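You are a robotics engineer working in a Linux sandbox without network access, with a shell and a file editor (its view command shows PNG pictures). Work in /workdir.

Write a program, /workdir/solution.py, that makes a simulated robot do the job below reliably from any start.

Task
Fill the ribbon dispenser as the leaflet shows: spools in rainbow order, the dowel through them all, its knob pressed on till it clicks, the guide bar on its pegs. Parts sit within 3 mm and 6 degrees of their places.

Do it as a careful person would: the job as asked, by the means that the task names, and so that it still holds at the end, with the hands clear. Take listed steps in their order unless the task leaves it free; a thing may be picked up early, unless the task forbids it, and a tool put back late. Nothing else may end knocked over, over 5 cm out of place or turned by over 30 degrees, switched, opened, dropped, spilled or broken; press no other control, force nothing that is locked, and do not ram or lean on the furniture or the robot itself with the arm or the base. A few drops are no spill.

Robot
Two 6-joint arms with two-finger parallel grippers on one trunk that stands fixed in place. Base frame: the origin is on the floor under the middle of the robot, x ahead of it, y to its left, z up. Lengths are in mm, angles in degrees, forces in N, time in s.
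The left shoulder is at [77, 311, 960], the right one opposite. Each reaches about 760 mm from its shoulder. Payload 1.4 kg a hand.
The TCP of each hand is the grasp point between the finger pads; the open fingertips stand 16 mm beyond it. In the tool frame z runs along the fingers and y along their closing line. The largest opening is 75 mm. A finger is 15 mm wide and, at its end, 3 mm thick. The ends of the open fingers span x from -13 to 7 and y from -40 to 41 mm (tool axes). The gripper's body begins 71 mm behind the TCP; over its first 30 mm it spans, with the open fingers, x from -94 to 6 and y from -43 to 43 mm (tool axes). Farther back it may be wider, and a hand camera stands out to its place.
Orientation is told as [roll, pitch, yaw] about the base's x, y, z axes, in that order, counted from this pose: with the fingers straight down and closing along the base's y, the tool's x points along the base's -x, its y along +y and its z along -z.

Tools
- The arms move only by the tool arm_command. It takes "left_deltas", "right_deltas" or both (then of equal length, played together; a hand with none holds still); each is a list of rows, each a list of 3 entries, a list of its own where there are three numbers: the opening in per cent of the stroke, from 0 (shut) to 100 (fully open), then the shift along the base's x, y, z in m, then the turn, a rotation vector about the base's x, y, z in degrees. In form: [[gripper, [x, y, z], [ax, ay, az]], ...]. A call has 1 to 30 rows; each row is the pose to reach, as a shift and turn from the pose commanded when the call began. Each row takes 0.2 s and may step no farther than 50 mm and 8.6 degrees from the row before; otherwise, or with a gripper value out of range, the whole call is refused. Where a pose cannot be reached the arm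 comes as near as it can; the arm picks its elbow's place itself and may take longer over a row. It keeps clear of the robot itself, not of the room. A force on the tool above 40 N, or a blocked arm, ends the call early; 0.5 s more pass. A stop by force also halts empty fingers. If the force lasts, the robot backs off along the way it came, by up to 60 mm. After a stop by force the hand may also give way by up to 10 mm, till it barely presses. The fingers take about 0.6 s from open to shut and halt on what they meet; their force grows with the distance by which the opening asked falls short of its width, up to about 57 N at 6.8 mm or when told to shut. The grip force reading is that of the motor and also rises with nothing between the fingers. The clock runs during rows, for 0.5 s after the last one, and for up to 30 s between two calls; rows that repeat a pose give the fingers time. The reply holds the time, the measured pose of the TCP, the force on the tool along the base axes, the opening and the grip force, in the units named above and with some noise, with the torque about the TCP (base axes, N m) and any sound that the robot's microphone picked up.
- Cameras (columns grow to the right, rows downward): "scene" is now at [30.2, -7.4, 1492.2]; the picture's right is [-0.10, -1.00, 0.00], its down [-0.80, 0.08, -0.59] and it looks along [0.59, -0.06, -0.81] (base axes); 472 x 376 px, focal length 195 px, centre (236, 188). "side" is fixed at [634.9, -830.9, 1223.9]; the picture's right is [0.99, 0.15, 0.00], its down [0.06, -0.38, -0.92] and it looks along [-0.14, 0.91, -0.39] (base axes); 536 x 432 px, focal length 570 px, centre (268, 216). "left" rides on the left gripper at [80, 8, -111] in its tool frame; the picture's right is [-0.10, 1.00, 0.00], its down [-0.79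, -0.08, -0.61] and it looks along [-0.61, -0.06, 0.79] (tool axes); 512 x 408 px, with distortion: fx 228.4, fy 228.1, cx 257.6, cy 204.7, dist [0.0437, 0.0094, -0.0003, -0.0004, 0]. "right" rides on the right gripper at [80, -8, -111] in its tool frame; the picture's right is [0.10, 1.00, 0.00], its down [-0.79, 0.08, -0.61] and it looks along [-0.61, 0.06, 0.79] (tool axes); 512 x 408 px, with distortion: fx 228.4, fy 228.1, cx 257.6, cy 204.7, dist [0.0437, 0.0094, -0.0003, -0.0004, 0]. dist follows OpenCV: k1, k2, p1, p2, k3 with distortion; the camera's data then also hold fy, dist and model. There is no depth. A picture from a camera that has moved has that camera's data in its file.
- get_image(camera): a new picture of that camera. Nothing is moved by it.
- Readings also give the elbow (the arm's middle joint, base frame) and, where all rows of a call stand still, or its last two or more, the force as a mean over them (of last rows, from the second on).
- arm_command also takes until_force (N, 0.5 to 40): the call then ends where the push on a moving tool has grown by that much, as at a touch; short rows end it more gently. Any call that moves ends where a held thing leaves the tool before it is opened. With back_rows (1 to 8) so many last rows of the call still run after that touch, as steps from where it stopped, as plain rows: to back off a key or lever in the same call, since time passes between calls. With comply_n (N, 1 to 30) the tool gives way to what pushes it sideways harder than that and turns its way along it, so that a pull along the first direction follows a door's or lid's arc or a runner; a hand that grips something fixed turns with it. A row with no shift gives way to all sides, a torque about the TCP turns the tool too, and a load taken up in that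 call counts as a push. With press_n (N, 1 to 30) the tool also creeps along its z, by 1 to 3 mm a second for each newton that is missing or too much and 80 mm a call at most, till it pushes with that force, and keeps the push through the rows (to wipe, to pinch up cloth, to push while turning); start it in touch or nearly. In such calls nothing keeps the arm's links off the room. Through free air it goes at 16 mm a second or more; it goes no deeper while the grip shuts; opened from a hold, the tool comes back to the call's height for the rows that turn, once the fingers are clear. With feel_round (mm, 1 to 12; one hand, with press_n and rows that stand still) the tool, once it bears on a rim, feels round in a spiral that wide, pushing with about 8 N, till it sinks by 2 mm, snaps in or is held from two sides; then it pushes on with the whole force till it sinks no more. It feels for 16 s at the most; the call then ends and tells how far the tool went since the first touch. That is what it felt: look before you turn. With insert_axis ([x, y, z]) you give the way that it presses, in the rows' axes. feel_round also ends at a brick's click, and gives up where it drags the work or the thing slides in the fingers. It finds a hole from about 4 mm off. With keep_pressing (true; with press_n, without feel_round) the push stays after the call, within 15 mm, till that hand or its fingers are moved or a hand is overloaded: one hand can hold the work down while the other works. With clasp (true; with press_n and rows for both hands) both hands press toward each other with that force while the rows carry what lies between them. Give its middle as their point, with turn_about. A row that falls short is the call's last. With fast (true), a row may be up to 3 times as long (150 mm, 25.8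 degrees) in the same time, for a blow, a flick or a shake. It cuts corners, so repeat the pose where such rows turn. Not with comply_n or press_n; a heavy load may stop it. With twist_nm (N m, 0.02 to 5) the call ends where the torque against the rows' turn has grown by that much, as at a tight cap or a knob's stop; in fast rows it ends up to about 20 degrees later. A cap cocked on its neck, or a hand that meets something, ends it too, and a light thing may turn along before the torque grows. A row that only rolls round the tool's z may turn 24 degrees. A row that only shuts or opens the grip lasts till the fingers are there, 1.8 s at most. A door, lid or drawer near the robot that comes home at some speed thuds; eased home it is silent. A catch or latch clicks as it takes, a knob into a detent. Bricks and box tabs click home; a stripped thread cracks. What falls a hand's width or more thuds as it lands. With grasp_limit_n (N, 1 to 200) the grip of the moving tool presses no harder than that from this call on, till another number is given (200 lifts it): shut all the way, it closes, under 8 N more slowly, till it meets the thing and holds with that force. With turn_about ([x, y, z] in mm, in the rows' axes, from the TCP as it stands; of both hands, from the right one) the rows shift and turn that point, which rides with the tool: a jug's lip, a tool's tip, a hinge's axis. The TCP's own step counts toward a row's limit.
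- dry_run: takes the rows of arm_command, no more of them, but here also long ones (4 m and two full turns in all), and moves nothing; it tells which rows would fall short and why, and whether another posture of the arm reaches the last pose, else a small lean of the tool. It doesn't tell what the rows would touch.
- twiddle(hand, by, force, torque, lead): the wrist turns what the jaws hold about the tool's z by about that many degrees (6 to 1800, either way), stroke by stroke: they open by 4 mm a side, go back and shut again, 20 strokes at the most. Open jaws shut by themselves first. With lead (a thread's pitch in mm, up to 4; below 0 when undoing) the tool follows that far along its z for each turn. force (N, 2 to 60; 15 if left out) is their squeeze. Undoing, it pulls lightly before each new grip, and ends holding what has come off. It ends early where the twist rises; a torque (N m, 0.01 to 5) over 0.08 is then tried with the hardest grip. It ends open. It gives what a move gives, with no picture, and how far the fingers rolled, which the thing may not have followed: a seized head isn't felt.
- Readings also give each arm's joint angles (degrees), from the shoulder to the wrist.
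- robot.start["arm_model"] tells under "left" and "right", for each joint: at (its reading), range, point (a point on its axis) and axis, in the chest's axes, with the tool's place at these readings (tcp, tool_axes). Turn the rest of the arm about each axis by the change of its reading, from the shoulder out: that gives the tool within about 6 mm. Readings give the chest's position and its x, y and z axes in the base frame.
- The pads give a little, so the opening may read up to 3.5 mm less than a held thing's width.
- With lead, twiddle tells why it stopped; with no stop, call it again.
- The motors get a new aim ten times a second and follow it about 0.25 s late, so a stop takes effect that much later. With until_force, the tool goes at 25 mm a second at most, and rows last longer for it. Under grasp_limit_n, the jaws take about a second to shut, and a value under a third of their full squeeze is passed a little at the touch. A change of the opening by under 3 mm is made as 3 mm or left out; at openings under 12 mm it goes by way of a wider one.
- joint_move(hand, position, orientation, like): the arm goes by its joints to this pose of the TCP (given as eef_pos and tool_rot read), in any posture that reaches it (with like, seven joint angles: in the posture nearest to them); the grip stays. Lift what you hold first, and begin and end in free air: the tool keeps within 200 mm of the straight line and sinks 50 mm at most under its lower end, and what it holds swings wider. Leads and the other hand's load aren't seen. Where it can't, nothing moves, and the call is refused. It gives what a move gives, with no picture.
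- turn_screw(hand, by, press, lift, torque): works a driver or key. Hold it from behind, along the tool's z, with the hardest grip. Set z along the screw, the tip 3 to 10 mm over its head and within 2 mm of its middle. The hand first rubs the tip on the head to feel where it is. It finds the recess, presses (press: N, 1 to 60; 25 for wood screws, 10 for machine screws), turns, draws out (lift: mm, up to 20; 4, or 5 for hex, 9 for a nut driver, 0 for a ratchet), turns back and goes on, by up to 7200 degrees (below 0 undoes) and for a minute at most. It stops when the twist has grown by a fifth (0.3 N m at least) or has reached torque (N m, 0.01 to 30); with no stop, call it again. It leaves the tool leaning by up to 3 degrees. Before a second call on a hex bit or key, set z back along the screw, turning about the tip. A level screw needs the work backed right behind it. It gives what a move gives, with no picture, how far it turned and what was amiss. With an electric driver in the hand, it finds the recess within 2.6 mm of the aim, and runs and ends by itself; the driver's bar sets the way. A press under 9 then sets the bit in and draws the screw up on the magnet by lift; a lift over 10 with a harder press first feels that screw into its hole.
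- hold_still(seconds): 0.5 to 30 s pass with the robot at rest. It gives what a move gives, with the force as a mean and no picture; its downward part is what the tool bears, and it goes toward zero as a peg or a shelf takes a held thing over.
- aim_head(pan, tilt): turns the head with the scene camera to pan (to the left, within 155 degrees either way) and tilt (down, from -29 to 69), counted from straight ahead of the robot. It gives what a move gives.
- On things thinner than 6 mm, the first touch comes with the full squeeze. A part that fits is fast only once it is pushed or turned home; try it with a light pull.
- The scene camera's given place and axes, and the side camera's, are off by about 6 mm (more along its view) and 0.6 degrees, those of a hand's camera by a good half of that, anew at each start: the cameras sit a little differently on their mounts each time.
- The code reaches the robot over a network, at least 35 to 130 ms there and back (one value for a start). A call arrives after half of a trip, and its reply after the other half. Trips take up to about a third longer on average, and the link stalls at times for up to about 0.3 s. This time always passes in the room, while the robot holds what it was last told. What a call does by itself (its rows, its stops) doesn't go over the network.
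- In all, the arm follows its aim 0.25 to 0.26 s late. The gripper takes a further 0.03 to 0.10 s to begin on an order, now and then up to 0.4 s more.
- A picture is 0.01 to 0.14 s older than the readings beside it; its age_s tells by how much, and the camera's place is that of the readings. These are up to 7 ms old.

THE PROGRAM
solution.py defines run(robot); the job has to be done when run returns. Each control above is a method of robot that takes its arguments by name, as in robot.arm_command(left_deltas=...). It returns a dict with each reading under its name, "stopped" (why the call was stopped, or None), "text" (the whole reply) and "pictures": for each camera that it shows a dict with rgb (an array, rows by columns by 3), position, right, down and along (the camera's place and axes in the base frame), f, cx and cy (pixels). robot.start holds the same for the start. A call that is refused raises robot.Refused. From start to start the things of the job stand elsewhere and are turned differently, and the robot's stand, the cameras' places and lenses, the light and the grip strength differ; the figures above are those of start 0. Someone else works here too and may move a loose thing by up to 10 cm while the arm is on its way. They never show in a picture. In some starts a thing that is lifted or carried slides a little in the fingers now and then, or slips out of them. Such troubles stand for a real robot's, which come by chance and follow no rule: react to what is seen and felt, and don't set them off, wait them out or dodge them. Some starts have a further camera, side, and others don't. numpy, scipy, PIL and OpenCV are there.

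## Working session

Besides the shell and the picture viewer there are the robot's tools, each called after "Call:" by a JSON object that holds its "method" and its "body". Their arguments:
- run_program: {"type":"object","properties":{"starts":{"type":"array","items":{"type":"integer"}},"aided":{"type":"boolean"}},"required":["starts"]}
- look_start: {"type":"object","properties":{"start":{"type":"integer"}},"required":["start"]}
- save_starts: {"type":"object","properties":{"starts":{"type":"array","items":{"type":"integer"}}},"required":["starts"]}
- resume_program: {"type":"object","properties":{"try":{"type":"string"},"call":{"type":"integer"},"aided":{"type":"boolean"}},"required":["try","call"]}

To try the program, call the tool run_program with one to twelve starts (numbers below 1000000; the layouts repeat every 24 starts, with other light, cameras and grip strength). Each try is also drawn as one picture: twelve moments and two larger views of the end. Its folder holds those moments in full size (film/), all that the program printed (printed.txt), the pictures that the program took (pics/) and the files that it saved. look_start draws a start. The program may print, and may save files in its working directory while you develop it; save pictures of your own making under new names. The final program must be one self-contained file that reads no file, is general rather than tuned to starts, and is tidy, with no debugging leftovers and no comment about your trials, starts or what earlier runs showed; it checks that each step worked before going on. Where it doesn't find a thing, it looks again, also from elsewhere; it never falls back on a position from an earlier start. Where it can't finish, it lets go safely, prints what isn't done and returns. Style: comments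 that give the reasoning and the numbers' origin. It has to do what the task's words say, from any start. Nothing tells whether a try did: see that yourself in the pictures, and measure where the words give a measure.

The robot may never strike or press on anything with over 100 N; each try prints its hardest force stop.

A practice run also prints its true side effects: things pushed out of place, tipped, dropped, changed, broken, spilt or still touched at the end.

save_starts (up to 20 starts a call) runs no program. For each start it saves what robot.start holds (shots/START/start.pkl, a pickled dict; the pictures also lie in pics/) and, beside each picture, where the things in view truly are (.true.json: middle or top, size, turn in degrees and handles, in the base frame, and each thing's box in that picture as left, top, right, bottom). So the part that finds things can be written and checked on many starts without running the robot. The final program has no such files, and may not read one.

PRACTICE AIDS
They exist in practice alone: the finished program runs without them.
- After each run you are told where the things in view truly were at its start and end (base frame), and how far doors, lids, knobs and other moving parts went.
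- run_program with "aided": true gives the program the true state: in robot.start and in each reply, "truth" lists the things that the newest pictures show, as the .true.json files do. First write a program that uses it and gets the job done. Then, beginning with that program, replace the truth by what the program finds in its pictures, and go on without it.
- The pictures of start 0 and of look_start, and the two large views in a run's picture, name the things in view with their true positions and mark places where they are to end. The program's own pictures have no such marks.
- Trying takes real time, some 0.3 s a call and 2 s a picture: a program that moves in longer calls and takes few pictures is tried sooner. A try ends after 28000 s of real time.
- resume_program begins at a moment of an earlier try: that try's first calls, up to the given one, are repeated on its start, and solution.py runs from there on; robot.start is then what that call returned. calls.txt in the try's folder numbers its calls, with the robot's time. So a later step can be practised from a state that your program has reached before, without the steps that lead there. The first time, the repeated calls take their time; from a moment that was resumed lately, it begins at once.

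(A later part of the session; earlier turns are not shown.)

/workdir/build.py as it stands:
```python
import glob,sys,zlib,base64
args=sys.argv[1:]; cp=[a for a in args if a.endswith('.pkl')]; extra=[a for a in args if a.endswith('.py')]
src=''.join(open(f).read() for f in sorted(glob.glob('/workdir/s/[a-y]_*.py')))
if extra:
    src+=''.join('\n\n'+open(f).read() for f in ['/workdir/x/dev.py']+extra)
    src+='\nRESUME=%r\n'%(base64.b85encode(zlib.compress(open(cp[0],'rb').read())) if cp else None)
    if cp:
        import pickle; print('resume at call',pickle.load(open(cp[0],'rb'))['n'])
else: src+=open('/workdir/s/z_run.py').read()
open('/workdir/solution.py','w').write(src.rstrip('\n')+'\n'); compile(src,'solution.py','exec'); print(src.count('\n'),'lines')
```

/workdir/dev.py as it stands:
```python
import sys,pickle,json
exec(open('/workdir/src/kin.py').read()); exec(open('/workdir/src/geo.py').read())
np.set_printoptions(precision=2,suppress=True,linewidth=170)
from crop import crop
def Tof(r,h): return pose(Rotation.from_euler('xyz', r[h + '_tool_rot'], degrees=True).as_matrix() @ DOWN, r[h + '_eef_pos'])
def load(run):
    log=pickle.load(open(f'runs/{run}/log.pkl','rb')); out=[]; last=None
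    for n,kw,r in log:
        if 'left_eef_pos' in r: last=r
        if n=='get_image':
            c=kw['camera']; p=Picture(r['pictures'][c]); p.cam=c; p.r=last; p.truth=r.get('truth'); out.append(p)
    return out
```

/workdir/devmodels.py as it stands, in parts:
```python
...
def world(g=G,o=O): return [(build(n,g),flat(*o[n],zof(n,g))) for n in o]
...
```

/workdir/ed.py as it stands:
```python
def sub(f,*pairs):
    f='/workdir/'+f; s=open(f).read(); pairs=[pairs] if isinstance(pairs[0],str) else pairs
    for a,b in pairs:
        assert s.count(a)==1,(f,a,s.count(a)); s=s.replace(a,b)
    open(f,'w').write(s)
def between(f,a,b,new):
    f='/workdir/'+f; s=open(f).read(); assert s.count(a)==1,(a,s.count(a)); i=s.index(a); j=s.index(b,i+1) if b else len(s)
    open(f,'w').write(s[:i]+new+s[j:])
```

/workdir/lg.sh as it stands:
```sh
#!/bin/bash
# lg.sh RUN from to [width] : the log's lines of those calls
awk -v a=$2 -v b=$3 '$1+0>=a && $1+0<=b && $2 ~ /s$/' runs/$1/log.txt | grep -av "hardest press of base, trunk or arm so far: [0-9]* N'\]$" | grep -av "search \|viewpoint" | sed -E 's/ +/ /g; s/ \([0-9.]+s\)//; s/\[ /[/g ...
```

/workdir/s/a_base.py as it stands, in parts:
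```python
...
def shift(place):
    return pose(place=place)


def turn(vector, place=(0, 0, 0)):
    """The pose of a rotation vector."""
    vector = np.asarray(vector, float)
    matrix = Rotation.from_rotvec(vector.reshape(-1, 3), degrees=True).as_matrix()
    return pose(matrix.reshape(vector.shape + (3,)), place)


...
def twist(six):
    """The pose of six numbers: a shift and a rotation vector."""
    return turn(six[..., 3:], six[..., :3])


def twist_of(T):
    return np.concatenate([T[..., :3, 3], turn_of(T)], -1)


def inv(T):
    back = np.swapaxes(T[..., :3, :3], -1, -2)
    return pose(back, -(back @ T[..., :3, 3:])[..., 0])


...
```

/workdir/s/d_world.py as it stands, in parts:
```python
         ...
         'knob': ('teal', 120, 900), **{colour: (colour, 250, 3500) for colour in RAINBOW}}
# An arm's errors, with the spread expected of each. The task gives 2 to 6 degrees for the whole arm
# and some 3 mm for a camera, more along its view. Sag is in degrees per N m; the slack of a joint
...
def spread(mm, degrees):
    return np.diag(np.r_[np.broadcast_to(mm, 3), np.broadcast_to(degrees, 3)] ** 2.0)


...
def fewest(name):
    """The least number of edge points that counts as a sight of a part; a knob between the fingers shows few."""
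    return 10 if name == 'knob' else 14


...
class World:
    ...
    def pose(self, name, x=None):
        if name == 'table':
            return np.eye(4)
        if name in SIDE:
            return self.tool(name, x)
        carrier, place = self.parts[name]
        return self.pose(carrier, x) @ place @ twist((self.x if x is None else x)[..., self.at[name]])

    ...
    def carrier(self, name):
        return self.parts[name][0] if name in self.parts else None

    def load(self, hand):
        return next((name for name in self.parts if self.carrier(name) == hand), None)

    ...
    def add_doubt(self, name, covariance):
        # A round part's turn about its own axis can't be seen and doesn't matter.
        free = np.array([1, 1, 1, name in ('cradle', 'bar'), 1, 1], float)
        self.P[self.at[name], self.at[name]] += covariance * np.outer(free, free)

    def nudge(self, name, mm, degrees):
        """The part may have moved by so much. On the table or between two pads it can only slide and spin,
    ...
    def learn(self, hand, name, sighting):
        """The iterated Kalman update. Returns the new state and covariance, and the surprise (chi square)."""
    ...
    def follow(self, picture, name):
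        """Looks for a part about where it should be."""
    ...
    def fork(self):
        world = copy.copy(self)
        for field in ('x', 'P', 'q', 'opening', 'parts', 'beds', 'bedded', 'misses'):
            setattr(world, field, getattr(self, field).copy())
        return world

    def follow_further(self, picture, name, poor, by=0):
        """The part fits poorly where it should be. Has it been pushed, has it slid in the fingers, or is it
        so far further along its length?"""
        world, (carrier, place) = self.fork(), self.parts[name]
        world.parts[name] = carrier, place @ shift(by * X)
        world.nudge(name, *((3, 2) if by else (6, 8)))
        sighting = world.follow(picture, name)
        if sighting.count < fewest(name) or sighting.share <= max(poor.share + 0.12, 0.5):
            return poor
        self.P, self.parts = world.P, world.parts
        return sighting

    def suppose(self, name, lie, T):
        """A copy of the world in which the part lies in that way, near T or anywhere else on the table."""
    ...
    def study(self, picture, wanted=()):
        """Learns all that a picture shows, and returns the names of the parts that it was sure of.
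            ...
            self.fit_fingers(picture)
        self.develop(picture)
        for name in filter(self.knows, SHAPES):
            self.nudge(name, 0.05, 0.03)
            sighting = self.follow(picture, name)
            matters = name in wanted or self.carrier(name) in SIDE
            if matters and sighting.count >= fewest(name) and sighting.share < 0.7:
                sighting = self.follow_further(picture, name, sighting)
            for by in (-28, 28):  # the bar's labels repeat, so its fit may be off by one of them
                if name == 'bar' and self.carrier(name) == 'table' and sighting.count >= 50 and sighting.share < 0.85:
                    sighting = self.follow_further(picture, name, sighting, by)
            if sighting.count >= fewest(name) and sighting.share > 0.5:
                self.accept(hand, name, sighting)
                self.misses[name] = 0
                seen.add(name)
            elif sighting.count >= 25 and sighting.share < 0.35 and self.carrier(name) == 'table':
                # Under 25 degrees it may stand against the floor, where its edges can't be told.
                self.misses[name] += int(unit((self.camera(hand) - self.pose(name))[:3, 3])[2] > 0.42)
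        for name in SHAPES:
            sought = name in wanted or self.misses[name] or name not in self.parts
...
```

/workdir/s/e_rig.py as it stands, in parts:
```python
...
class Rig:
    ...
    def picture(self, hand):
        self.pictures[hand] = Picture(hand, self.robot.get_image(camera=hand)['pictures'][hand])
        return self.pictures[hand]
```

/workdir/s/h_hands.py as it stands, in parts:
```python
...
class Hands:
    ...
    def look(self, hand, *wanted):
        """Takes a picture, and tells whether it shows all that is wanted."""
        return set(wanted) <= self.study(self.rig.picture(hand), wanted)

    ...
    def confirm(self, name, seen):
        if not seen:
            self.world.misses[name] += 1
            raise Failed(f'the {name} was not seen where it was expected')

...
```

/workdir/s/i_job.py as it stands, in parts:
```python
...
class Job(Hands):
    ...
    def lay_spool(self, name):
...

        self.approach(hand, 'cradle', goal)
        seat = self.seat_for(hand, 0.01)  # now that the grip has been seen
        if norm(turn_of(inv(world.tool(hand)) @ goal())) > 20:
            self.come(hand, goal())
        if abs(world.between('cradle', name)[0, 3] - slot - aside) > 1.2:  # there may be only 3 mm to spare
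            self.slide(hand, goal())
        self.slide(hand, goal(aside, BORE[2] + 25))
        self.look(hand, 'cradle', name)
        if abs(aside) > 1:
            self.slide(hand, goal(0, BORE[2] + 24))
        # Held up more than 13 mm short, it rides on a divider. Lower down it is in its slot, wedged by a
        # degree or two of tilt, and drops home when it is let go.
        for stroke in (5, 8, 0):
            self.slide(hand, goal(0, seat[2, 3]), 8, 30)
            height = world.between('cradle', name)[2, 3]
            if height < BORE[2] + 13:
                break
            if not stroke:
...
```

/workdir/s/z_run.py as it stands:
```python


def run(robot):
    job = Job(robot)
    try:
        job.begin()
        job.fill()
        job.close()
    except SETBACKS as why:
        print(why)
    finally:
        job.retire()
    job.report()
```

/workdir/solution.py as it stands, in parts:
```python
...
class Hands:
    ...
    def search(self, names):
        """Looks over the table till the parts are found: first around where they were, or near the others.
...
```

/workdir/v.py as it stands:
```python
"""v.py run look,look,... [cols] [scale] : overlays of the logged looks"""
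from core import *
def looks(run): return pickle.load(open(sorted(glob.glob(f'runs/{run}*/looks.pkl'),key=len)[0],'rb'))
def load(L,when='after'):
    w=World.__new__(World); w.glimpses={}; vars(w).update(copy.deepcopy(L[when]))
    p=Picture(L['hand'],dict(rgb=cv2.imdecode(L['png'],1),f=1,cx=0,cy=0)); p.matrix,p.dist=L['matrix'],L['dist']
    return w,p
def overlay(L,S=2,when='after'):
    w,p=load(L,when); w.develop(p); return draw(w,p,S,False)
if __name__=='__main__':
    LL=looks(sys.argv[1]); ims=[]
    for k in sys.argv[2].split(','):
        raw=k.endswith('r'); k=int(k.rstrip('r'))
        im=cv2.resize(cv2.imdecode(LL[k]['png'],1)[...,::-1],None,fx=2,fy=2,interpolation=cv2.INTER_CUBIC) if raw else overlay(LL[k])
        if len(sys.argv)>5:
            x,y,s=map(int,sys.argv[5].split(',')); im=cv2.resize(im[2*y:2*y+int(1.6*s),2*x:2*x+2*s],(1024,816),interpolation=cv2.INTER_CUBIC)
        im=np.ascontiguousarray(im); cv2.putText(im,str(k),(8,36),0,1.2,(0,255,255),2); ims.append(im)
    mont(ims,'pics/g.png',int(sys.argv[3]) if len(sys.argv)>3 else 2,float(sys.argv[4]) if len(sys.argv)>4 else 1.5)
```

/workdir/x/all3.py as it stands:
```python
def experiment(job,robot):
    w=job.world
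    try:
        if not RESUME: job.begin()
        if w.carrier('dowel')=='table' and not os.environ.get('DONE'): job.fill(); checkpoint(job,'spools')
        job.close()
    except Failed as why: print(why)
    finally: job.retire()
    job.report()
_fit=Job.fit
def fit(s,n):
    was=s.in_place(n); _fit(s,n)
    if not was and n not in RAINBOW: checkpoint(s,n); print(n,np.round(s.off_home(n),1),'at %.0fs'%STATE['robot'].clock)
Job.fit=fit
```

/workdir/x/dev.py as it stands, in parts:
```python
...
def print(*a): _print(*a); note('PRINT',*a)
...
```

```bash
cd /workdir; export OMP_NUM_THREADS=1; cat > /tmp/q.py <<'E'
from ed import *
sub('s/d_world.py','''# An arm's errors, with''','''# The cradle's slots and the bar's labels repeat, so a fit may be off by some of them. That is tried where
# there are at least so many edge points and less than this share is found, with these shifts in turn.
REPEATS = {'cradle': (150, 0.72, (-56, 56, -28, 28)), 'bar': (50, 0.85, (-28, 28))}
# An arm's errors, with''')
sub('s/d_world.py','''        so far further along its length?"""
        world, (carrier, place) = self.fork(), self.parts[name]
        world.parts[name] = carrier, place @ shift(by * X)
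        world.nudge(name, *((3, 2) if by else (6, 8)))
        sighting = world.follow(picture, name)
        if sighting.count < fewest(name) or sighting.share <= max(poor.share + 0.12, 0.5):
            return poor
''','''        so far further along its length than that fit has it?"""
        world, (carrier, place), at = self.fork(), self.parts[name], self.at[name]
        if by:
            fitted = twist(self.learn(picture.hand, name, poor)[0][at])
            world.parts[name] = carrier, place @ fitted @ shift(by * X) @ inv(twist(self.x[at]))
        world.nudge(name, *((3, 2) if by else (6, 8)))
        sighting, least = world.follow(picture, name), 0.6 * poor.count if by else fewest(name)
        if sighting.count < least or sighting.share <= max(poor.share + 0.12, 0.5):
            return poor
''')
sub('s/d_world.py','''            for by in (-28, 28):  # the bar's labels repeat, so its fit may be off by one of them
                if name == 'bar' and self.carrier(name) == 'table' and sighting.count >= 50 and sighting.share < 0.85:
                    sighting = self.follow_further(picture, name, sighting, by)
''','''            least, doubtful, shifts = REPEATS.get(name, (0, 0, ()))
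            for by in shifts:
                if self.carrier(name) == 'table' and sighting.count >= least and sighting.share < doubtful:
                    sighting = self.follow_further(picture, name, sighting, by)
''')
sub('s/i_job.py','''        self.look(hand, 'cradle', name)
        if abs(aside) > 1:''','''        self.look(hand, 'cradle', name)
        self.confirm('cradle', 'cradle' in self.seen)
        if abs(aside) > 1:''')
E
python3 - < /tmp/q.py; cat > /tmp/q.py <<'E'
from v import *
def truth_off(L,T):
    t=L['truth']['cradle']; C=turn(t['yaw']*Z,[*t['centre'][:2],740]); d=twist_of(inv(C)@T); return d[[0,1,5]].round(1)
for run,ks in (('027_start139',(5,6,10,13)),('026_start136',(1,2,3,4)),('026_start132',(26,117,120)),('025_start123',(26,)),('024_start120',(77,))):
  LL=looks(run)
  for k in ks:
    L=LL[k]; w,p=load(L,'before'); 
    a=truth_off(L,w.pose('cradle')) if 'cradle' in w.parts else None
    seen=w.study(p,L['wanted']); print(run,k,a,'->',truth_off(L,w.pose('cradle')) if 'cradle' in w.parts else None,seen)
E
python3 - < /tmp/q.py; ./lg.sh 026_start136 0 12 200
```

```text
027_start139 5 [ 34.7 -43.2  -0.7] -> [-1.8 -7.3 -0.2] {'bar', 'cradle', 'red', 'knob', 'blue', 'yellow'}
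027_start139 6 [53.4 -7.5 -0.2] -> [-1.8 -7.2 -0.1] {'bar', 'cradle', 'red', 'blue', 'yellow'}
027_start139 10 [53.9 -8.7 -0.1] -> [55.5 -8.7 -0.3] {'bar', 'cradle', 'red', 'dowel', 'purple', 'orange'}
027_start139 13 [54.9 -9.4 -0.3] -> [-0.8 -8.5 -0.1] {'purple', 'dowel', 'cradle', 'bar'}
 0 0s look#0 l bar 0.63/150, kno 1.00/17
 0 0s look#1 r bar 0.93/46, cra 0.85/178
 2 18s look#2 l cra 0.60/202, bar 0.83/193, 
 5 28s look#3 l kno 1.00/19
 7 40s look#4 l dow 0.88/88
 7 40s fetch red
 7 40s park right
 8 57s close_on left red 54 0
 8 57s approach left red
 8 57s inspect red left
 11 62s look#5 l ('red',) dow 0.68/34 m:cradle1Traceback (most recent call last):
  File "<stdin>", line 9, in <module>
  File "<stdin>", line 3, in truth_off
KeyError: 'cradle'
```

```bash
cd /workdir; export OMP_NUM_THREADS=1; cat > /tmp/q.py <<'E'
from ed import *
sub('s/d_world.py','''        self.P, self.parts = world.P, world.parts
        return sighting
''','''        self.P, self.parts = world.P, world.parts
        self.add_doubt(name, spread(by * X, 0))  # the arm's errors may as well be to blame
        return sighting
''')
E
python3 - < /tmp/q.py; cat > /tmp/q.py <<'E'
from v import *
def truth_off(L,T):
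    if 'cradle' not in L['truth']: return None
    t=L['truth']['cradle']; C=turn(t['yaw']*Z,[*t['centre'][:2],740]); d=twist_of(inv(C)@T); return d[[0,1,5]].round(1)
for run,ks in (('027_start139',(5,6,13)),('026_start136',(2,3,4,6,7,8,9)),('026_start132',(26,117,120)),('025_start123',(26,)),('024_start120',(77,))):
  LL=looks(run)
  for k in ks:
    L=LL[k]; w,p=load(L,'before'); 
    a=truth_off(L,w.pose('cradle')) if 'cradle' in w.parts else None
    seen=w.study(p,L['wanted']); print(run,k,a,'->',truth_off(L,w.pose('cradle')) if 'cradle' in w.parts else None,'was',truth_off(L,load(L)[0].pose('cradle')),seen)
E
python3 - < /tmp/q.py; ./lg.sh 026_start136 11 40 200
```

```text
027_start139 5 [ 34.7 -43.2  -0.7] -> [-1.7 -7.3 -0.2] was [53.4 -7.5 -0.2] {'knob', 'bar', 'cradle', 'blue', 'red', 'yellow'}
027_start139 6 [53.4 -7.5 -0.2] -> [-1.7 -7.1 -0.1] was [53.3 -7.5 -0.2] {'bar', 'cradle', 'blue', 'red', 'yellow'}
027_start139 13 [54.9 -9.4 -0.3] -> [-0.8 -8.5 -0.1] was [54.9 -9.3 -0.2] {'dowel', 'purple', 'bar', 'cradle'}
026_start136 2 [44.4  0.4 -5.2] -> [18.7 -8.8 -3. ] was [45.  -8.7 -3.2] {'blue', 'cradle', 'bar', 'orange'}
026_start136 3 [45.  -8.7 -3.2] -> [40.3 -5.8 -2. ] was [40.3 -5.8 -2. ] {'blue', 'knob', 'yellow'}
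026_start136 4 [40.3 -5.8 -2. ] -> [11.  -6.2 -2.3] was [40.4 -4.5 -1.7] {'purple', 'cradle', 'green', 'red', 'dowel'}
026_start136 6 [41.3 -4.4 -1.7] -> [40.8 -4.9 -1.7] was [40.8 -4.9 -1.7] {'red', 'green', 'dowel', 'purple'}
026_start136 7 [40.8 -4.9 -1.7] -> [40.6 -5.4 -1.8] was [40.6 -5.4 -1.8] {'red', 'green', 'dowel', 'purple'}
026_start136 8 [40.6 -5.4 -1.8] -> [40.6 -5.8 -1.9] was [40.6 -5.8 -1.9] {'red', 'bar'}
026_start136 9 [40.6 -5.8 -1.9] -> [12.7 -6.  -3.4] was [12.7 -6.  -3.4] {'bar', 'cradle', 'green', 'dowel', 'yellow'}
026_start132 26 [ 6.6 -7.4 -0.9] -> [ 7.3 -6.8 -1. ] was [ 7.3 -6.8 -1. ] {'blue', 'cradle'}
026_start132 117 [14.4 -4.4 -1.6] -> [14.1 -4.3 -1.6] was [14.1 -4.3 -1.6] {'purple', 'bar', 'blue', 'green', 'dowel'}
026_start132 120 [14.5 -5.1 -1.2] -> [14.4 -4.8 -1.2] was [14.4 -4.8 -1.2] {'green', 'dowel', 'purple', 'bar'}
025_start123 26 [ 2.1 -0.6  0.5] -> [ 2.5 -0.7  0.4] was [ 2.5 -0.7  0.4] {'bar', 'cradle', 'orange', 'green', 'yellow'}
024_start120 77 [-2.5 -6.8  0.4] -> [-2.4 -6.7  0.3] was [-2.4 -6.7  0.3] {'dowel', 'purple', 'cradle', 'knob'}
 11 62s look#5 l ('red',) dow 0.68/34 m:cradle1
 14 68s look#6 l ('red',) dow 0.85/102 m:cradle2
 15 72s slide l err [-0.5 0.9 -0. ] 0.2° F [0.7 -0.2 1. ]
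 16 72s look#7 l ('red',) dow 0.79/97 m:cradle2
 17 74s slide l err [-0.9 0.3 0.6] 0.3° F [-0.9 -0.3 -0.5]
 18 76s set_grip l 0 -> 52.6
 19 78s seat_for red held [-2.7 0. 5.9] axis [-1. 0. -0.] seat [-70. 11. 37.]
 19 78s approach left cradle
 21 82s look#8 l ('cradle',) bar 0.86/181 MISS cradle m:cradle2
 21 82s PRINT red: the cradle was not seen where it was expected
 24 94s look#9 r ('cradle',) bar 0.98/114, dow 0.89/111, cra 0.83/300
 24 94s seat_for red held [-3. 0. 6.4] axis [-1. 0. -0.] seat [-70. 11. 37.]
 24 94s approach left cradle
 26 99s look#10 l ('cradle',) cra 0.72/231, bar 0.88/169
 26 99s seat_for red held [-3. 0. 6.4] axis [-1. 0. -0.] seat [-70. 11. 37.]
 27 103s slide l err [-1. -0.8 -0. ] 0.3° F [0.1 0. 0. ]
 28 103s look#11 l ('cradle', 'red') cra 0.82/175, bar 0.94/155
 29 104s slide l err [-1.6 -0.8 -0.5] 0.4° F [-0.2 -0.6 -0.3]
 30 106s slide l err [-0.8 0.3 0.8] 0.1° F [0.6 0.3 0.8]
 30 106s let_go left 59.3
 31 107s set_grip l 59.3 -> 59.3
 33 110s look#12 l ('red',) cra 0.81/329, bar 0.97/148
 33 110s fetch orange
 33 110s park right
 34 121s close_on left orange 54 0
 34 121s approach left orange
 38 129s look#13 l ('orange',) 
 39 132s slide l err [0.1 -1.5 -1.1] 0.4° F [-0.1 -0.5 0.2]
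 40 132s look#14 l ('orange',) 
```

```bash
cd /workdir; export OMP_NUM_THREADS=1; awk 'length>120 {print FILENAME": "FNR}' s/*.py; python3 build.py; cat > /tmp/q.py <<'E'
import ast,re,collections
src=open('/workdir/solution.py').read(); t=ast.parse(src)
words=collections.Counter(re.findall(r'[A-Za-z_]\w*',re.sub(r'"""[\s\S]*?"""|#.*','',src)))
names=set()
for n in ast.walk(t):
    if isinstance(n,(ast.FunctionDef,ast.ClassDef)): names.add(n.name)
    if isinstance(n,ast.Name) and isinstance(n.ctx,ast.Store): names.add(n.id)
    if isinstance(n,ast.Attribute) and isinstance(n.ctx,ast.Store): names.add(n.attr)
    if isinstance(n,ast.arg): names.add(n.arg)
    if isinstance(n,ast.alias): names.add(n.asname or n.name)
print([n for n in names if words[n]<2]); print(len(src.split('\n')),'lines')
print([l for l in src.split('\n') if re.search(r'\b(start \d|trial|tries|debug|run \d|earlier|truth|open\(|pickle)',l)])
E
python3 - < /tmp/q.py; (T=400 timeout 560 python3 fake.py 12 x/all3.py > /tmp/f1.txt 2>&1 & T=400 timeout 560 python3 fake.py 5 x/all3.py > /tmp/f2.txt 2>&1; wait); tail -n 8 /tmp/f1.txt /tmp/f2.txt
```

```text
2693 lines
['run']
2694 lines
['                trial = rated(raised(start, lifts[i][0]), raised(goal, lifts[i][1]), PARKED[hand] if i > 4 else None)', '                trial = rated(*np.clip(best[2][[1, 3, 2]] + change, LOW, HIGH))', '            best = min(best, trial, key=lambda rating: rating[0])', '        Poses like those of earlier setbacks cost more."""']
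==> /tmp/f1.txt <==
--- layout 12
dowel [0.5 0. ] at 352s
knob [0. 0.] at 477s
bar [2. 0.] at 542s
The dispenser is filled.
sim 551s real 72s calls 248 wall 83

==> /tmp/f2.txt <==
--- layout 5
dowel [0.5 0. ] at 351s
knob [0. 0.] at 470s
bar [2. 0.] at 538s
The dispenser is filled.
sim 549s real 82s calls 246 wall 13
```

```bash
cd /workdir; rm -rf old/s_028; cp -r s old/s_028; python3 build.py x/all3.py
```

```text
2792 lines
```

Call:
{"method": "run_program", "body": {"starts": [139,146,147,148,149,150,151,152,153,154,155,156], "aided": true}}

```text
start 139: the program ran to its end; ended at 919 s after 383 calls; force stops 0; side effects: none; picture: runs/028_start139/film.png
truly, at the start (base frame, mm): dispenser cradle middle [530.0, 143.0, 773.0], turned -89.0 degrees; red satin spool middle [521.0, -109.0, 774.0], turned -143.0 degrees; orange satin spool middle [408.0, 441.0, 774.0], turned 173.0 degrees; yellow satin spool middle [395.0, 334.0, 774.0], turned -7.0 degrees; green satin spool middle [489.0, -66.0, 774.0], turned 37.0 degrees; blue satin spool middle [401.0, 388.0, 774.0], turned 173.0 degrees; purple satin spool middle [554.0, -152.0, 774.0], turned 37.0 degrees; spool dowel middle [686.0, -9.0, 759.0], turned -36.0 degrees; guide bar middle [430.0, 150.0, 750.0], turned -89.0 degrees; end knob middle [351.0, 275.0, 750.0], turned 176.0 degrees; grooved post middle [542.0, -442.0, 814.0], turned -79.0 degrees; spool holder middle [401.0, 388.0, 749.0], turned -97.0 degrees; grooved post middle [593.0, -432.0, 814.0], turned -79.0 degrees; grooved post middle [644.0, -422.0, 814.0], turned -79.0 degrees; post stand middle [619.0, -427.0, 751.0], turned 11.0 degrees; crown frame middle [603.0, -567.0, 749.0], turned -74.0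 degrees
truly, at the end (base frame, mm): dispenser cradle middle [526.0, 165.0, 773.0], turned -85.0 degrees; red satin spool middle [530.0, 236.0, 777.0], turned 5.0 degrees; orange satin spool middle [533.0, 208.0, 777.0], turned 5.0 degrees; yellow satin spool middle [536.0, 180.0, 777.0], turned 5.0 degrees; green satin spool middle [538.0, 151.0, 777.0], turned -174.0 degrees; blue satin spool middle [541.0, 125.0, 777.0], turned 5.0 degrees; purple satin spool middle [543.0, 96.0, 777.0], turned 5.0 degrees; spool dowel middle [537.0, 161.0, 776.0], turned 5.0 degrees; guide bar middle [491.0, 162.0, 758.0], turned 95.0 degrees; end knob middle [527.0, 268.0, 776.0], turned -175.0 degrees; spool holder middle [400.0, 388.0, 749.0], turned -97.0 degrees; grooved post middle [542.0, -442.0, 814.0], turned -79.0 degrees; grooved post middle [593.0, -432.0, 814.0], turned -79.0 degrees
dowel [0.9 0.1] at 475s
knob: a move was refused: row 1 steps farther than a row can; nothing moved
knob: the right hand was held up 10 mm short
knob [0. 0.] at 804s
bar [0.9 0. ] at 902s
The dispenser is filled.
real 2104s, 124 looks, 382 calls

start 146: the program ran to its end; ended at 747 s after 308 calls; force stops 0; side effects: none; picture: runs/028_start146/film.png
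truly, at the start (base frame, mm): dispenser cradle middle [368.0, 359.0, 773.0], turned -30.0 degrees; red satin spool middle [569.0, 200.0, 774.0], turned -146.0 degrees; orange satin spool middle [62.0, 558.0, 774.0], turned -150.0 degrees; yellow satin spool middle [116.0, 464.0, 774.0], turned 30.0 degrees; green satin spool middle [539.0, 245.0, 774.0], turned 34.0 degrees; blue satin spool middle [89.0, 511.0, 774.0], turned -151.0 degrees; purple satin spool middle [599.0, 155.0, 774.0], turned 34.0 degrees; spool dowel middle [588.0, 383.0, 759.0], turned -10.0 degrees; guide bar middle [398.0, 243.0, 750.0], turned -43.0 degrees; end knob middle [125.0, 681.0, 750.0], turned -164.0 degrees; spool holder middle [89.0, 511.0, 749.0], turned -60.0 degrees; spool holder middle [569.0, 200.0, 749.0], turned -56.0 degrees
truly, at the end (base frame, mm): dispenser cradle middle [364.0, 363.0, 773.0], turned -43.0 degrees; red satin spool middle [320.0, 420.0, 777.0], turned -133.0 degrees; orange satin spool middle [340.0, 401.0, 777.0], turned 47.0 degrees; yellow satin spool middle [361.0, 381.0, 777.0], turned 47.0 degrees; green satin spool middle [382.0, 362.0, 777.0], turned -133.0 degrees; blue satin spool middle [402.0, 342.0, 777.0], turned -133.0 degrees; purple satin spool middle [423.0, 323.0, 777.0], turned -133.0 degrees; spool dowel middle [375.0, 368.0, 776.0], turned -133.0 degrees; guide bar middle [340.0, 337.0, 758.0], turned -43.0 degrees; end knob middle [296.0, 441.0, 776.0], turned -133.0 degrees; spool holder middle [88.0, 509.0, 749.0], turned -60.0 degrees
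dowel [0.8 0. ] at 454s
knob [0. 0.] at 644s
bar [0.5 1. ] at 738s
The dispenser is filled.
real 1776s, 108 looks, 308 calls

start 147: the program ran to its end; ended at 653 s after 282 calls; force stops 0; side effects: none; picture: runs/028_start147/film.png
truly, at the start (base frame, mm): dispenser cradle middle [538.0, 92.0, 773.0], turned -73.0 degrees; red satin spool middle [529.0, -188.0, 774.0], turned -170.0 degrees; orange satin spool middle [448.0, 347.0, 774.0], turned -172.0 degrees; yellow satin spool middle [463.0, 240.0, 774.0], turned 8.0 degrees; green satin spool middle [520.0, -135.0, 774.0], turned 9.0 degrees; blue satin spool middle [455.0, 293.0, 774.0], turned -172.0 degrees; purple satin spool middle [538.0, -241.0, 774.0], turned 9.0 degrees; spool dowel middle [723.0, -181.0, 759.0], turned -40.0 degrees; guide bar middle [471.0, 69.0, 750.0], turned -84.0 degrees; end knob middle [726.0, 312.0, 750.0], turned -67.0 degrees; spool holder middle [455.0, 293.0, 749.0], turned -82.0 degrees; grooved post middle [577.0, -548.0, 814.0], turned -79.0 degrees; grooved post middle [629.0, -538.0, 814.0], turned -79.0 degrees; spool holder middle [529.0, -188.0, 749.0], turned -81.0 degrees; grooved post middle [680.0, -528.0, 814.0], turned -79.0 degrees; post stand middle [654.0, -533.0, 751.0], turned 11.0 degrees
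truly, at the end (base frame, mm): dispenser cradle middle [538.0, 101.0, 773.0], turned -83.0 degrees; red satin spool middle [541.0, 173.0, 777.0], turned 7.0 degrees; orange satin spool middle [544.0, 144.0, 777.0], turned 7.0 degrees; yellow satin spool middle [547.0, 116.0, 777.0], turned -173.0 degrees; green satin spool middle [550.0, 88.0, 777.0], turned -173.0 degrees; blue satin spool middle [555.0, 61.0, 777.0], turned 7.0 degrees; purple satin spool middle [558.0, 33.0, 777.0], turned 7.0 degrees; spool dowel middle [550.0, 98.0, 776.0], turned 7.0 degrees; guide bar middle [503.0, 96.0, 758.0], turned -83.0 degrees; end knob middle [537.0, 204.0, 776.0], turned 7.0 degrees; spool holder middle [452.0, 293.0, 749.0], turned -83.0 degrees; spool holder middle [528.0, -188.0, 749.0], turned -81.0 degrees
dowel [0.6 0. ] at 456s
knob [0. 0.] at 578s
bar [0.1 1.7] at 644s
The dispenser is filled.
real 1480s, 92 looks, 282 calls

start 148: the program ran to its end; ended at 806 s after 327 calls; force stops 0; side effects: none; picture: runs/028_start148/film.png
truly, at the start (base frame, mm): dispenser cradle middle [431.0, 370.0, 773.0], turned -44.0 degrees; red satin spool middle [665.0, 210.0, 774.0], turned -111.0 degrees; orange satin spool middle [125.0, 501.0, 774.0], turned -98.0 degrees; yellow satin spool middle [232.0, 485.0, 774.0], turned 82.0 degrees; green satin spool middle [615.0, 229.0, 774.0], turned 69.0 degrees; blue satin spool middle [178.0, 493.0, 774.0], turned -98.0 degrees; purple satin spool middle [716.0, 191.0, 774.0], turned 69.0 degrees; spool dowel middle [686.0, 366.0, 759.0], turned 0.0 degrees; guide bar middle [389.0, 304.0, 750.0], turned -36.0 degrees; end knob middle [328.0, 601.0, 750.0], turned -140.0 degrees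; spool holder middle [178.0, 493.0, 749.0], turned -8.0 degrees; ribbon dispenser leaflet middle [591.0, 636.0, 873.0], turned -20.0 degrees; dowel rest middle [688.0, 365.0, 751.0], turned -27.0 degrees
truly, at the end (base frame, mm): dispenser cradle middle [418.0, 362.0, 773.0], turned -48.0 degrees; red satin spool middle [380.0, 421.0, 777.0], turned -138.0 degrees; orange satin spool middle [398.0, 401.0, 777.0], turned 42.0 degrees; yellow satin spool middle [417.0, 380.0, 777.0], turned -138.0 degrees; green satin spool middle [436.0, 359.0, 777.0], turned -138.0 degrees; blue satin spool middle [454.0, 339.0, 777.0], turned 42.0 degrees; purple satin spool middle [473.0, 317.0, 777.0], turned -138.0 degrees; spool dowel middle [429.0, 366.0, 776.0], turned 42.0 degrees; guide bar middle [392.0, 339.0, 758.0], turned -48.0 degrees; end knob middle [358.0, 446.0, 776.0], turned 42.0 degrees; spool holder middle [178.0, 488.0, 749.0], turned -9.0 degrees
dowel [0.9 0. ] at 486s
knob: the knob was not seen where it was expected
knob [0. 0.] at 700s
bar [0.4 0.3] at 787s
The dispenser is filled.
real 1860s, 111 looks, 327 calls

start 149: the program ran to its end; ended at 665 s after 283 calls; force stops 0; side effects: none; picture: runs/028_start149/film.png
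truly, at the start (base frame, mm): dispenser cradle middle [520.0, 144.0, 773.0], turned -63.0 degrees; red satin spool middle [515.0, -164.0, 774.0], turned -143.0 degrees; orange satin spool middle [425.0, 395.0, 774.0], turned -178.0 degrees; yellow satin spool middle [429.0, 287.0, 774.0], turned 2.0 degrees; green satin spool middle [483.0, -121.0, 774.0], turned 37.0 degrees; blue satin spool middle [427.0, 341.0, 774.0], turned -178.0 degrees; purple satin spool middle [548.0, -207.0, 774.0], turned 37.0 degrees; spool dowel middle [660.0, -67.0, 759.0], turned -41.0 degrees; guide bar middle [426.0, 100.0, 750.0], turned -58.0 degrees; end knob middle [542.0, 295.0, 750.0], turned -139.0 degrees; spool holder middle [427.0, 341.0, 749.0], turned -88.0 degrees; grooved post middle [542.0, -513.0, 814.0], turned -79.0 degrees; grooved post middle [593.0, -503.0, 814.0], turned -79.0 degrees; grooved post middle [644.0, -493.0, 814.0], turned -79.0 degrees; post stand middle [619.0, -498.0, 751.0], turned 11.0 degrees; spool holder middle [515.0, -164.0, 749.0], turned -53.0 degrees
truly, at the end (base frame, mm): dispenser cradle middle [535.0, 123.0, 773.0], turned -73.0 degrees; red satin spool middle [525.0, 193.0, 777.0], turned 17.0 degrees; orange satin spool middle [533.0, 167.0, 777.0], turned 17.0 degrees; yellow satin spool middle [541.0, 140.0, 777.0], turned 17.0 degrees; green satin spool middle [550.0, 112.0, 777.0], turned -163.0 degrees; blue satin spool middle [558.0, 87.0, 777.0], turned 17.0 degrees; purple satin spool middle [567.0, 59.0, 777.0], turned 17.0 degrees; spool dowel middle [547.0, 123.0, 776.0], turned 17.0 degrees; guide bar middle [501.0, 113.0, 758.0], turned -73.0 degrees; end knob middle [515.0, 225.0, 776.0], turned -163.0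 degrees; spool holder middle [423.0, 342.0, 749.0], turned -88.0 degrees; grooved post middle [542.0, -513.0, 814.0], turned -79.0 degrees; spool holder middle [513.0, -166.0, 749.0], turned -53.0 degrees
dowel [0.9 0.1] at 408s
knob [0. 0.] at 586s
bar [0.6 0.4] at 656s
The dispenser is filled.
real 1552s, 88 looks, 283 calls

start 150: the program ran to its end; ended at 918 s after 356 calls; force stops 0; side effects: none; picture: runs/028_start150/film.png
truly, at the start (base frame, mm): dispenser cradle middle [425.0, 357.0, 773.0], turned -24.0 degrees; red satin spool middle [615.0, 180.0, 774.0], turned -93.0 degrees; orange satin spool middle [214.0, 517.0, 774.0], turned -161.0 degrees; yellow satin spool middle [249.0, 415.0, 774.0], turned 19.0 degrees; green satin spool middle [561.0, 183.0, 774.0], turned 86.0 degrees; blue satin spool middle [231.0, 466.0, 774.0], turned -161.0 degrees; purple satin spool middle [669.0, 177.0, 774.0], turned 86.0 degrees; spool dowel middle [668.0, 318.0, 759.0], turned -7.0 degrees; guide bar middle [369.0, 230.0, 750.0], turned -15.0 degrees; end knob middle [290.0, 579.0, 750.0], turned 21.0 degrees; spool holder middle [231.0, 466.0, 749.0], turned -71.0 degrees; ribbon dispenser leaflet middle [595.0, 615.0, 873.0], turned -35.0 degrees; spool holder middle [615.0, 180.0, 749.0], turned -4.0 degrees; dowel rest middle [671.0, 316.0, 751.0], turned -34.0 degrees
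truly, at the end (base frame, mm): dispenser cradle middle [420.0, 378.0, 773.0], turned -32.0 degrees; red satin spool middle [365.0, 426.0, 777.0], turned 58.0 degrees; orange satin spool middle [390.0, 410.0, 777.0], turned -122.0 degrees; yellow satin spool middle [414.0, 395.0, 777.0], turned -122.0 degrees; green satin spool middle [437.0, 381.0, 777.0], turned 58.0 degrees; blue satin spool middle [461.0, 366.0, 777.0], turned 58.0 degrees; purple satin spool middle [485.0, 351.0, 777.0], turned 58.0 degrees; spool dowel middle [429.0, 385.0, 776.0], turned -122.0 degrees; guide bar middle [401.0, 348.0, 758.0], turned -32.0 degrees; end knob middle [338.0, 442.0, 776.0], turned 58.0 degrees; spool holder middle [228.0, 464.0, 749.0], turned -70.0 degrees
dowel [0.8 0.1] at 564s
knob: the right hand was held up 9 mm short
knob [0. 0.] at 805s
bar [0.4 1.5] at 906s
The dispenser is filled.
real 2145s, 126 looks, 356 calls

start 151: the program ran to its end; ended at 675 s after 262 calls; force stops 0; side effects: none; picture: runs/028_start151/film.png
truly, at the start (base frame, mm): dispenser cradle middle [438.0, 340.0, 773.0], turned -58.0 degrees; red satin spool middle [616.0, 135.0, 774.0], turned -129.0 degrees; orange satin spool middle [199.0, 496.0, 774.0], turned -137.0 degrees; yellow satin spool middle [272.0, 416.0, 774.0], turned 43.0 degrees; green satin spool middle [575.0, 169.0, 774.0], turned 51.0 degrees; blue satin spool middle [236.0, 456.0, 774.0], turned -137.0 degrees; purple satin spool middle [658.0, 101.0, 774.0], turned 51.0 degrees; spool dowel middle [697.0, 327.0, 759.0], turned 2.0 degrees; guide bar middle [351.0, 249.0, 750.0], turned -36.0 degrees; end knob middle [282.0, 570.0, 750.0], turned 147.0 degrees; spool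 holder middle [236.0, 456.0, 749.0], turned -47.0 degrees; ribbon dispenser leaflet middle [609.0, 607.0, 873.0], turned -34.0 degrees
truly, at the end (base frame, mm): dispenser cradle middle [431.0, 348.0, 773.0], turned -59.0 degrees; red satin spool middle [404.0, 415.0, 777.0], turned 31.0 degrees; orange satin spool middle [418.0, 391.0, 777.0], turned -149.0 degrees; yellow satin spool middle [432.0, 366.0, 777.0], turned -149.0 degrees; green satin spool middle [446.0, 343.0, 777.0], turned -149.0 degrees; blue satin spool middle [461.0, 318.0, 777.0], turned -149.0 degrees; purple satin spool middle [475.0, 295.0, 777.0], turned -149.0 degrees; spool dowel middle [442.0, 351.0, 776.0], turned 31.0 degrees; guide bar middle [400.0, 330.0, 758.0], turned -59.0 degrees; end knob middle [387.0, 442.0, 776.0], turned -149.0 degrees; spool holder middle [234.0, 454.0, 749.0], turned -47.0 degrees
dowel [0.7 0. ] at 456s
knob: the knob was not seen where it was expected
knob [0. 0.] at 590s
bar [1.  0.8] at 662s
The dispenser is filled.
real 1611s, 90 looks, 262 calls

start 152: the program ran to its end; ended at 675 s after 272 calls; force stops 0; side effects: none; picture: runs/028_start152/film.png
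truly, at the start (base frame, mm): dispenser cradle middle [569.0, 48.0, 773.0], turned -86.0 degrees; red satin spool middle [529.0, -179.0, 774.0], turned 173.0 degrees; orange satin spool middle [431.0, 263.0, 774.0], turned -140.0 degrees; yellow satin spool middle [500.0, 180.0, 774.0], turned 40.0 degrees; green satin spool middle [536.0, -125.0, 774.0], turned -7.0 degrees; blue satin spool middle [465.0, 221.0, 774.0], turned -140.0 degrees; purple satin spool middle [522.0, -232.0, 774.0], turned -7.0 degrees; spool dowel middle [745.0, -130.0, 759.0], turned -44.0 degrees; guide bar middle [470.0, 65.0, 750.0], turned -58.0 degrees; end knob middle [374.0, 178.0, 750.0], turned -99.0 degrees; spool holder middle [529.0, -179.0, 749.0], turned -97.0 degrees; spool holder middle [465.0, 221.0, 749.0], turned -50.0 degrees
truly, at the end (base frame, mm): dispenser cradle middle [566.0, 57.0, 773.0], turned -88.0 degrees; red satin spool middle [575.0, 127.0, 777.0], turned 2.0 degrees; orange satin spool middle [575.0, 100.0, 777.0], turned 2.0 degrees; yellow satin spool middle [576.0, 73.0, 777.0], turned 2.0 degrees; green satin spool middle [577.0, 44.0, 777.0], turned 2.0 degrees; blue satin spool middle [577.0, 17.0, 777.0], turned 2.0 degrees; purple satin spool middle [578.0, -13.0, 777.0], turned 2.0 degrees; spool dowel middle [577.0, 54.0, 776.0], turned 2.0 degrees; guide bar middle [530.0, 56.0, 758.0], turned 92.0 degrees; end knob middle [574.0, 161.0, 776.0], turned 2.0 degrees; spool holder middle [466.0, 221.0, 749.0], turned -49.0 degrees; spool holder middle [526.0, -178.0, 749.0], turned -97.0 degrees
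dowel [0.7 0. ] at 452s
knob: it can not be seen how the knob is held
knob [0. 0.] at 579s
bar [1.3 0.3] at 652s
The dispenser is filled.
real 1590s, 89 looks, 272 calls

start 153: the program ran to its end; ended at 732 s after 311 calls; force stops 0; side effects: none; picture: runs/028_start153/film.png
truly, at the start (base frame, mm): dispenser cradle middle [563.0, 98.0, 773.0], turned -61.0 degrees; red satin spool middle [551.0, -198.0, 774.0], turned -162.0 degrees; orange satin spool middle [474.0, 343.0, 774.0], turned 176.0 degrees; yellow satin spool middle [466.0, 235.0, 774.0], turned -4.0 degrees; green satin spool middle [535.0, -146.0, 774.0], turned 18.0 degrees; blue satin spool middle [470.0, 289.0, 774.0], turned 176.0 degrees; purple satin spool middle [567.0, -249.0, 774.0], turned 18.0 degrees; spool dowel middle [750.0, -81.0, 759.0], turned -33.0 degrees; guide bar middle [500.0, 30.0, 750.0], turned -51.0 degrees; end knob middle [379.0, 421.0, 750.0], turned -109.0 degrees; spool holder middle [470.0, 289.0, 749.0], turned -94.0 degrees; grooved post middle [577.0, -548.0, 814.0], turned -79.0 degrees; grooved post middle [629.0, -538.0, 814.0], turned -79.0 degrees; spool holder middle [551.0, -198.0, 749.0], turned -72.0 degrees; grooved post middle [680.0, -528.0, 814.0], turned -79.0 degrees; post stand middle [654.0, -533.0, 751.0], turned 11.0 degrees
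truly, at the end (base frame, mm): dispenser cradle middle [573.0, 113.0, 773.0], turned -73.0 degrees; red satin spool middle [562.0, 183.0, 777.0], turned 17.0 degrees; orange satin spool middle [571.0, 157.0, 777.0], turned 17.0 degrees; yellow satin spool middle [579.0, 130.0, 777.0], turned 17.0 degrees; green satin spool middle [587.0, 103.0, 777.0], turned -163.0 degrees; blue satin spool middle [596.0, 77.0, 777.0], turned 17.0 degrees; purple satin spool middle [605.0, 49.0, 777.0], turned 17.0 degrees; spool dowel middle [584.0, 112.0, 776.0], turned 17.0 degrees; guide bar middle [539.0, 103.0, 758.0], turned -73.0 degrees; end knob middle [552.0, 215.0, 776.0], turned -163.0 degrees; spool holder middle [469.0, 289.0, 749.0], turned -95.0 degrees; spool holder middle [548.0, -199.0, 749.0], turned -73.0 degrees
red: the red can not be put in as it is held
dowel [0.7 0. ] at 495s
knob [0. 0.] at 626s
bar [0.6 0.2] at 723s
The dispenser is filled.
real 1731s, 99 looks, 311 calls

start 154: the program ran to its end; ended at 652 s after 277 calls; force stops 0; side effects: none; picture: runs/028_start154/film.png
truly, at the start (base frame, mm): dispenser cradle middle [553.0, 22.0, 773.0], turned -63.0 degrees; red satin spool middle [526.0, -178.0, 774.0], turned 180.0 degrees; orange satin spool middle [437.0, 291.0, 774.0], turned -147.0 degrees; yellow satin spool middle [495.0, 200.0, 774.0], turned 33.0 degrees; green satin spool middle [526.0, -124.0, 774.0], turned -1.0 degrees; blue satin spool middle [466.0, 245.0, 774.0], turned -147.0 degrees; purple satin spool middle [525.0, -232.0, 774.0], turned -1.0 degrees; spool dowel middle [750.0, -133.0, 759.0], turned -44.0 degrees; guide bar middle [453.0, 49.0, 750.0], turned -80.0 degrees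; end knob middle [584.0, 356.0, 750.0], turned 57.0 degrees; grooved post middle [577.0, -548.0, 814.0], turned -79.0 degrees; spool holder middle [466.0, 245.0, 749.0], turned -57.0 degrees; grooved post middle [629.0, -538.0, 814.0], turned -79.0 degrees; spool holder middle [526.0, -178.0, 749.0], turned -91.0 degrees; grooved post middle [680.0, -528.0, 814.0], turned -79.0 degrees
truly, at the end (base frame, mm): dispenser cradle middle [550.0, 31.0, 773.0], turned -65.0 degrees; red satin spool middle [531.0, 99.0, 777.0], turned 25.0 degrees; orange satin spool middle [542.0, 74.0, 777.0], turned 25.0 degrees; yellow satin spool middle [555.0, 48.0, 777.0], turned 25.0 degrees; green satin spool middle [566.0, 23.0, 777.0], turned -155.0 degrees; blue satin spool middle [577.0, -2.0, 777.0], turned 25.0 degrees; purple satin spool middle [590.0, -29.0, 777.0], turned 25.0 degrees; spool dowel middle [562.0, 31.0, 776.0], turned 25.0 degrees; guide bar middle [518.0, 16.0, 758.0], turned -65.0 degrees; end knob middle [516.0, 128.0, 776.0], turned -155.0 degrees; spool holder middle [466.0, 245.0, 749.0], turned -56.0 degrees; spool holder middle [524.0, -178.0, 749.0], turned -91.0 degrees
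dowel [0.8 0. ] at 480s
knob [0. 0.] at 574s
bar [0.4 0.7] at 639s
The dispenser is filled.
real 1516s, 87 looks, 277 calls

start 155: the program ran to its end; ended at 720 s after 291 calls; force stops 0; side effects: none; picture: runs/028_start155/film.png
truly, at the start (base frame, mm): dispenser cradle middle [516.0, 156.0, 773.0], turned -88.0 degrees; red satin spool middle [517.0, -117.0, 774.0], turned 158.0 degrees; orange satin spool middle [391.0, 404.0, 774.0], turned -157.0 degrees; yellow satin spool middle [434.0, 305.0, 774.0], turned 23.0 degrees; green satin spool middle [538.0, -67.0, 774.0], turned -22.0 degrees; blue satin spool middle [412.0, 354.0, 774.0], turned -157.0 degrees; purple satin spool middle [497.0, -167.0, 774.0], turned -22.0 degrees; spool dowel middle [724.0, -29.0, 759.0], turned -38.0 degrees; guide bar middle [439.0, 131.0, 750.0], turned -84.0 degrees; end knob middle [525.0, 512.0, 750.0], turned 3.0 degrees; spool holder middle [412.0, 354.0, 749.0], turned -67.0 degrees; grooved post middle [542.0, -442.0, 814.0], turned -79.0 degrees; grooved post middle [593.0, -432.0, 814.0], turned -79.0 degrees; grooved post middle [644.0, -422.0, 814.0], turned -79.0 degrees; post stand middle [619.0, -427.0, 751.0], turned 11.0 degrees; crown frame middle [603.0, -567.0, 749.0], turned -74.0 degrees
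truly, at the end (base frame, mm): dispenser cradle middle [516.0, 166.0, 773.0], turned -90.0 degrees; red satin spool middle [527.0, 236.0, 777.0], turned 0.0 degrees; orange satin spool middle [527.0, 209.0, 777.0], turned -180.0 degrees; yellow satin spool middle [527.0, 181.0, 777.0], turned 0.0 degrees; green satin spool middle [528.0, 151.0, 777.0], turned 0.0 degrees; blue satin spool middle [528.0, 124.0, 777.0], turned 0.0 degrees; purple satin spool middle [528.0, 95.0, 777.0], turned 0.0 degrees; spool dowel middle [527.0, 162.0, 776.0], turned 0.0 degrees; guide bar middle [481.0, 165.0, 758.0], turned 90.0 degrees; end knob middle [527.0, 269.0, 776.0], turned 0.0 degrees; spool holder middle [410.0, 353.0, 749.0], turned -67.0 degrees; grooved post middle [542.0, -442.0, 814.0], turned -79.0 degrees; grooved post middle [593.0, -432.0, 814.0], turned -79.0 degrees
dowel [1.1 0. ] at 525s
knob [0. 0.] at 631s
bar [0.6 0.3] at 704s
The dispenser is filled.
real 1631s, 91 looks, 291 calls

start 156: the program ran to its end; ended at 599 s after 258 calls; force stops 0; side effects: none; picture: runs/028_start156/film.png
truly, at the start (base frame, mm): dispenser cradle middle [479.0, 101.0, 773.0], turned -73.0 degrees; red satin spool middle [523.0, -226.0, 774.0], turned -149.0 degrees; orange satin spool middle [371.0, 355.0, 774.0], turned -147.0 degrees; yellow satin spool middle [430.0, 264.0, 774.0], turned 33.0 degrees; green satin spool middle [495.0, -180.0, 774.0], turned 31.0 degrees; blue satin spool middle [400.0, 310.0, 774.0], turned -147.0 degrees; purple satin spool middle [550.0, -273.0, 774.0], turned 30.0 degrees; spool dowel middle [603.0, -112.0, 759.0], turned -48.0 degrees; guide bar middle [412.0, -69.0, 750.0], turned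 124.0 degrees; end knob middle [303.0, 424.0, 750.0], turned 32.0 degrees; spool holder middle [400.0, 310.0, 749.0], turned -57.0 degrees; grooved post middle [507.0, -548.0, 814.0], turned -79.0 degrees; grooved post middle [558.0, -538.0, 814.0], turned -79.0 degrees; grooved post middle [609.0, -528.0, 814.0], turned -79.0 degrees; post stand middle [583.0, -533.0, 751.0], turned 11.0 degrees; spool holder middle [523.0, -226.0, 749.0], turned -60.0 degrees
truly, at the end (base frame, mm): dispenser cradle middle [484.0, 108.0, 773.0], turned -82.0 degrees; red satin spool middle [485.0, 179.0, 777.0], turned 8.0 degrees; orange satin spool middle [489.0, 152.0, 777.0], turned -172.0 degrees; yellow satin spool middle [493.0, 124.0, 777.0], turned 8.0 degrees; green satin spool middle [497.0, 95.0, 777.0], turned 8.0 degrees; blue satin spool middle [501.0, 68.0, 777.0], turned 8.0 degrees; purple satin spool middle [504.0, 40.0, 777.0], turned 8.0 degrees; spool dowel middle [496.0, 106.0, 776.0], turned -172.0 degrees; guide bar middle [449.0, 103.0, 758.0], turned 98.0 degrees; end knob middle [481.0, 212.0, 776.0], turned 8.0 degrees; spool holder middle [398.0, 308.0, 749.0], turned -57.0 degrees; grooved post middle [507.0, -548.0, 814.0], turned -79.0 degrees; spool holder middle [520.0, -228.0, 749.0], turned -60.0 degrees; grooved post middle [558.0, -538.0, 814.0], turned -79.0 degrees
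dowel [0.8 0. ] at 394s
knob [0. 0.] at 523s
bar [0.4 1.3] at 588s
The dispenser is filled.
real 1360s, 82 looks, 258 calls
```

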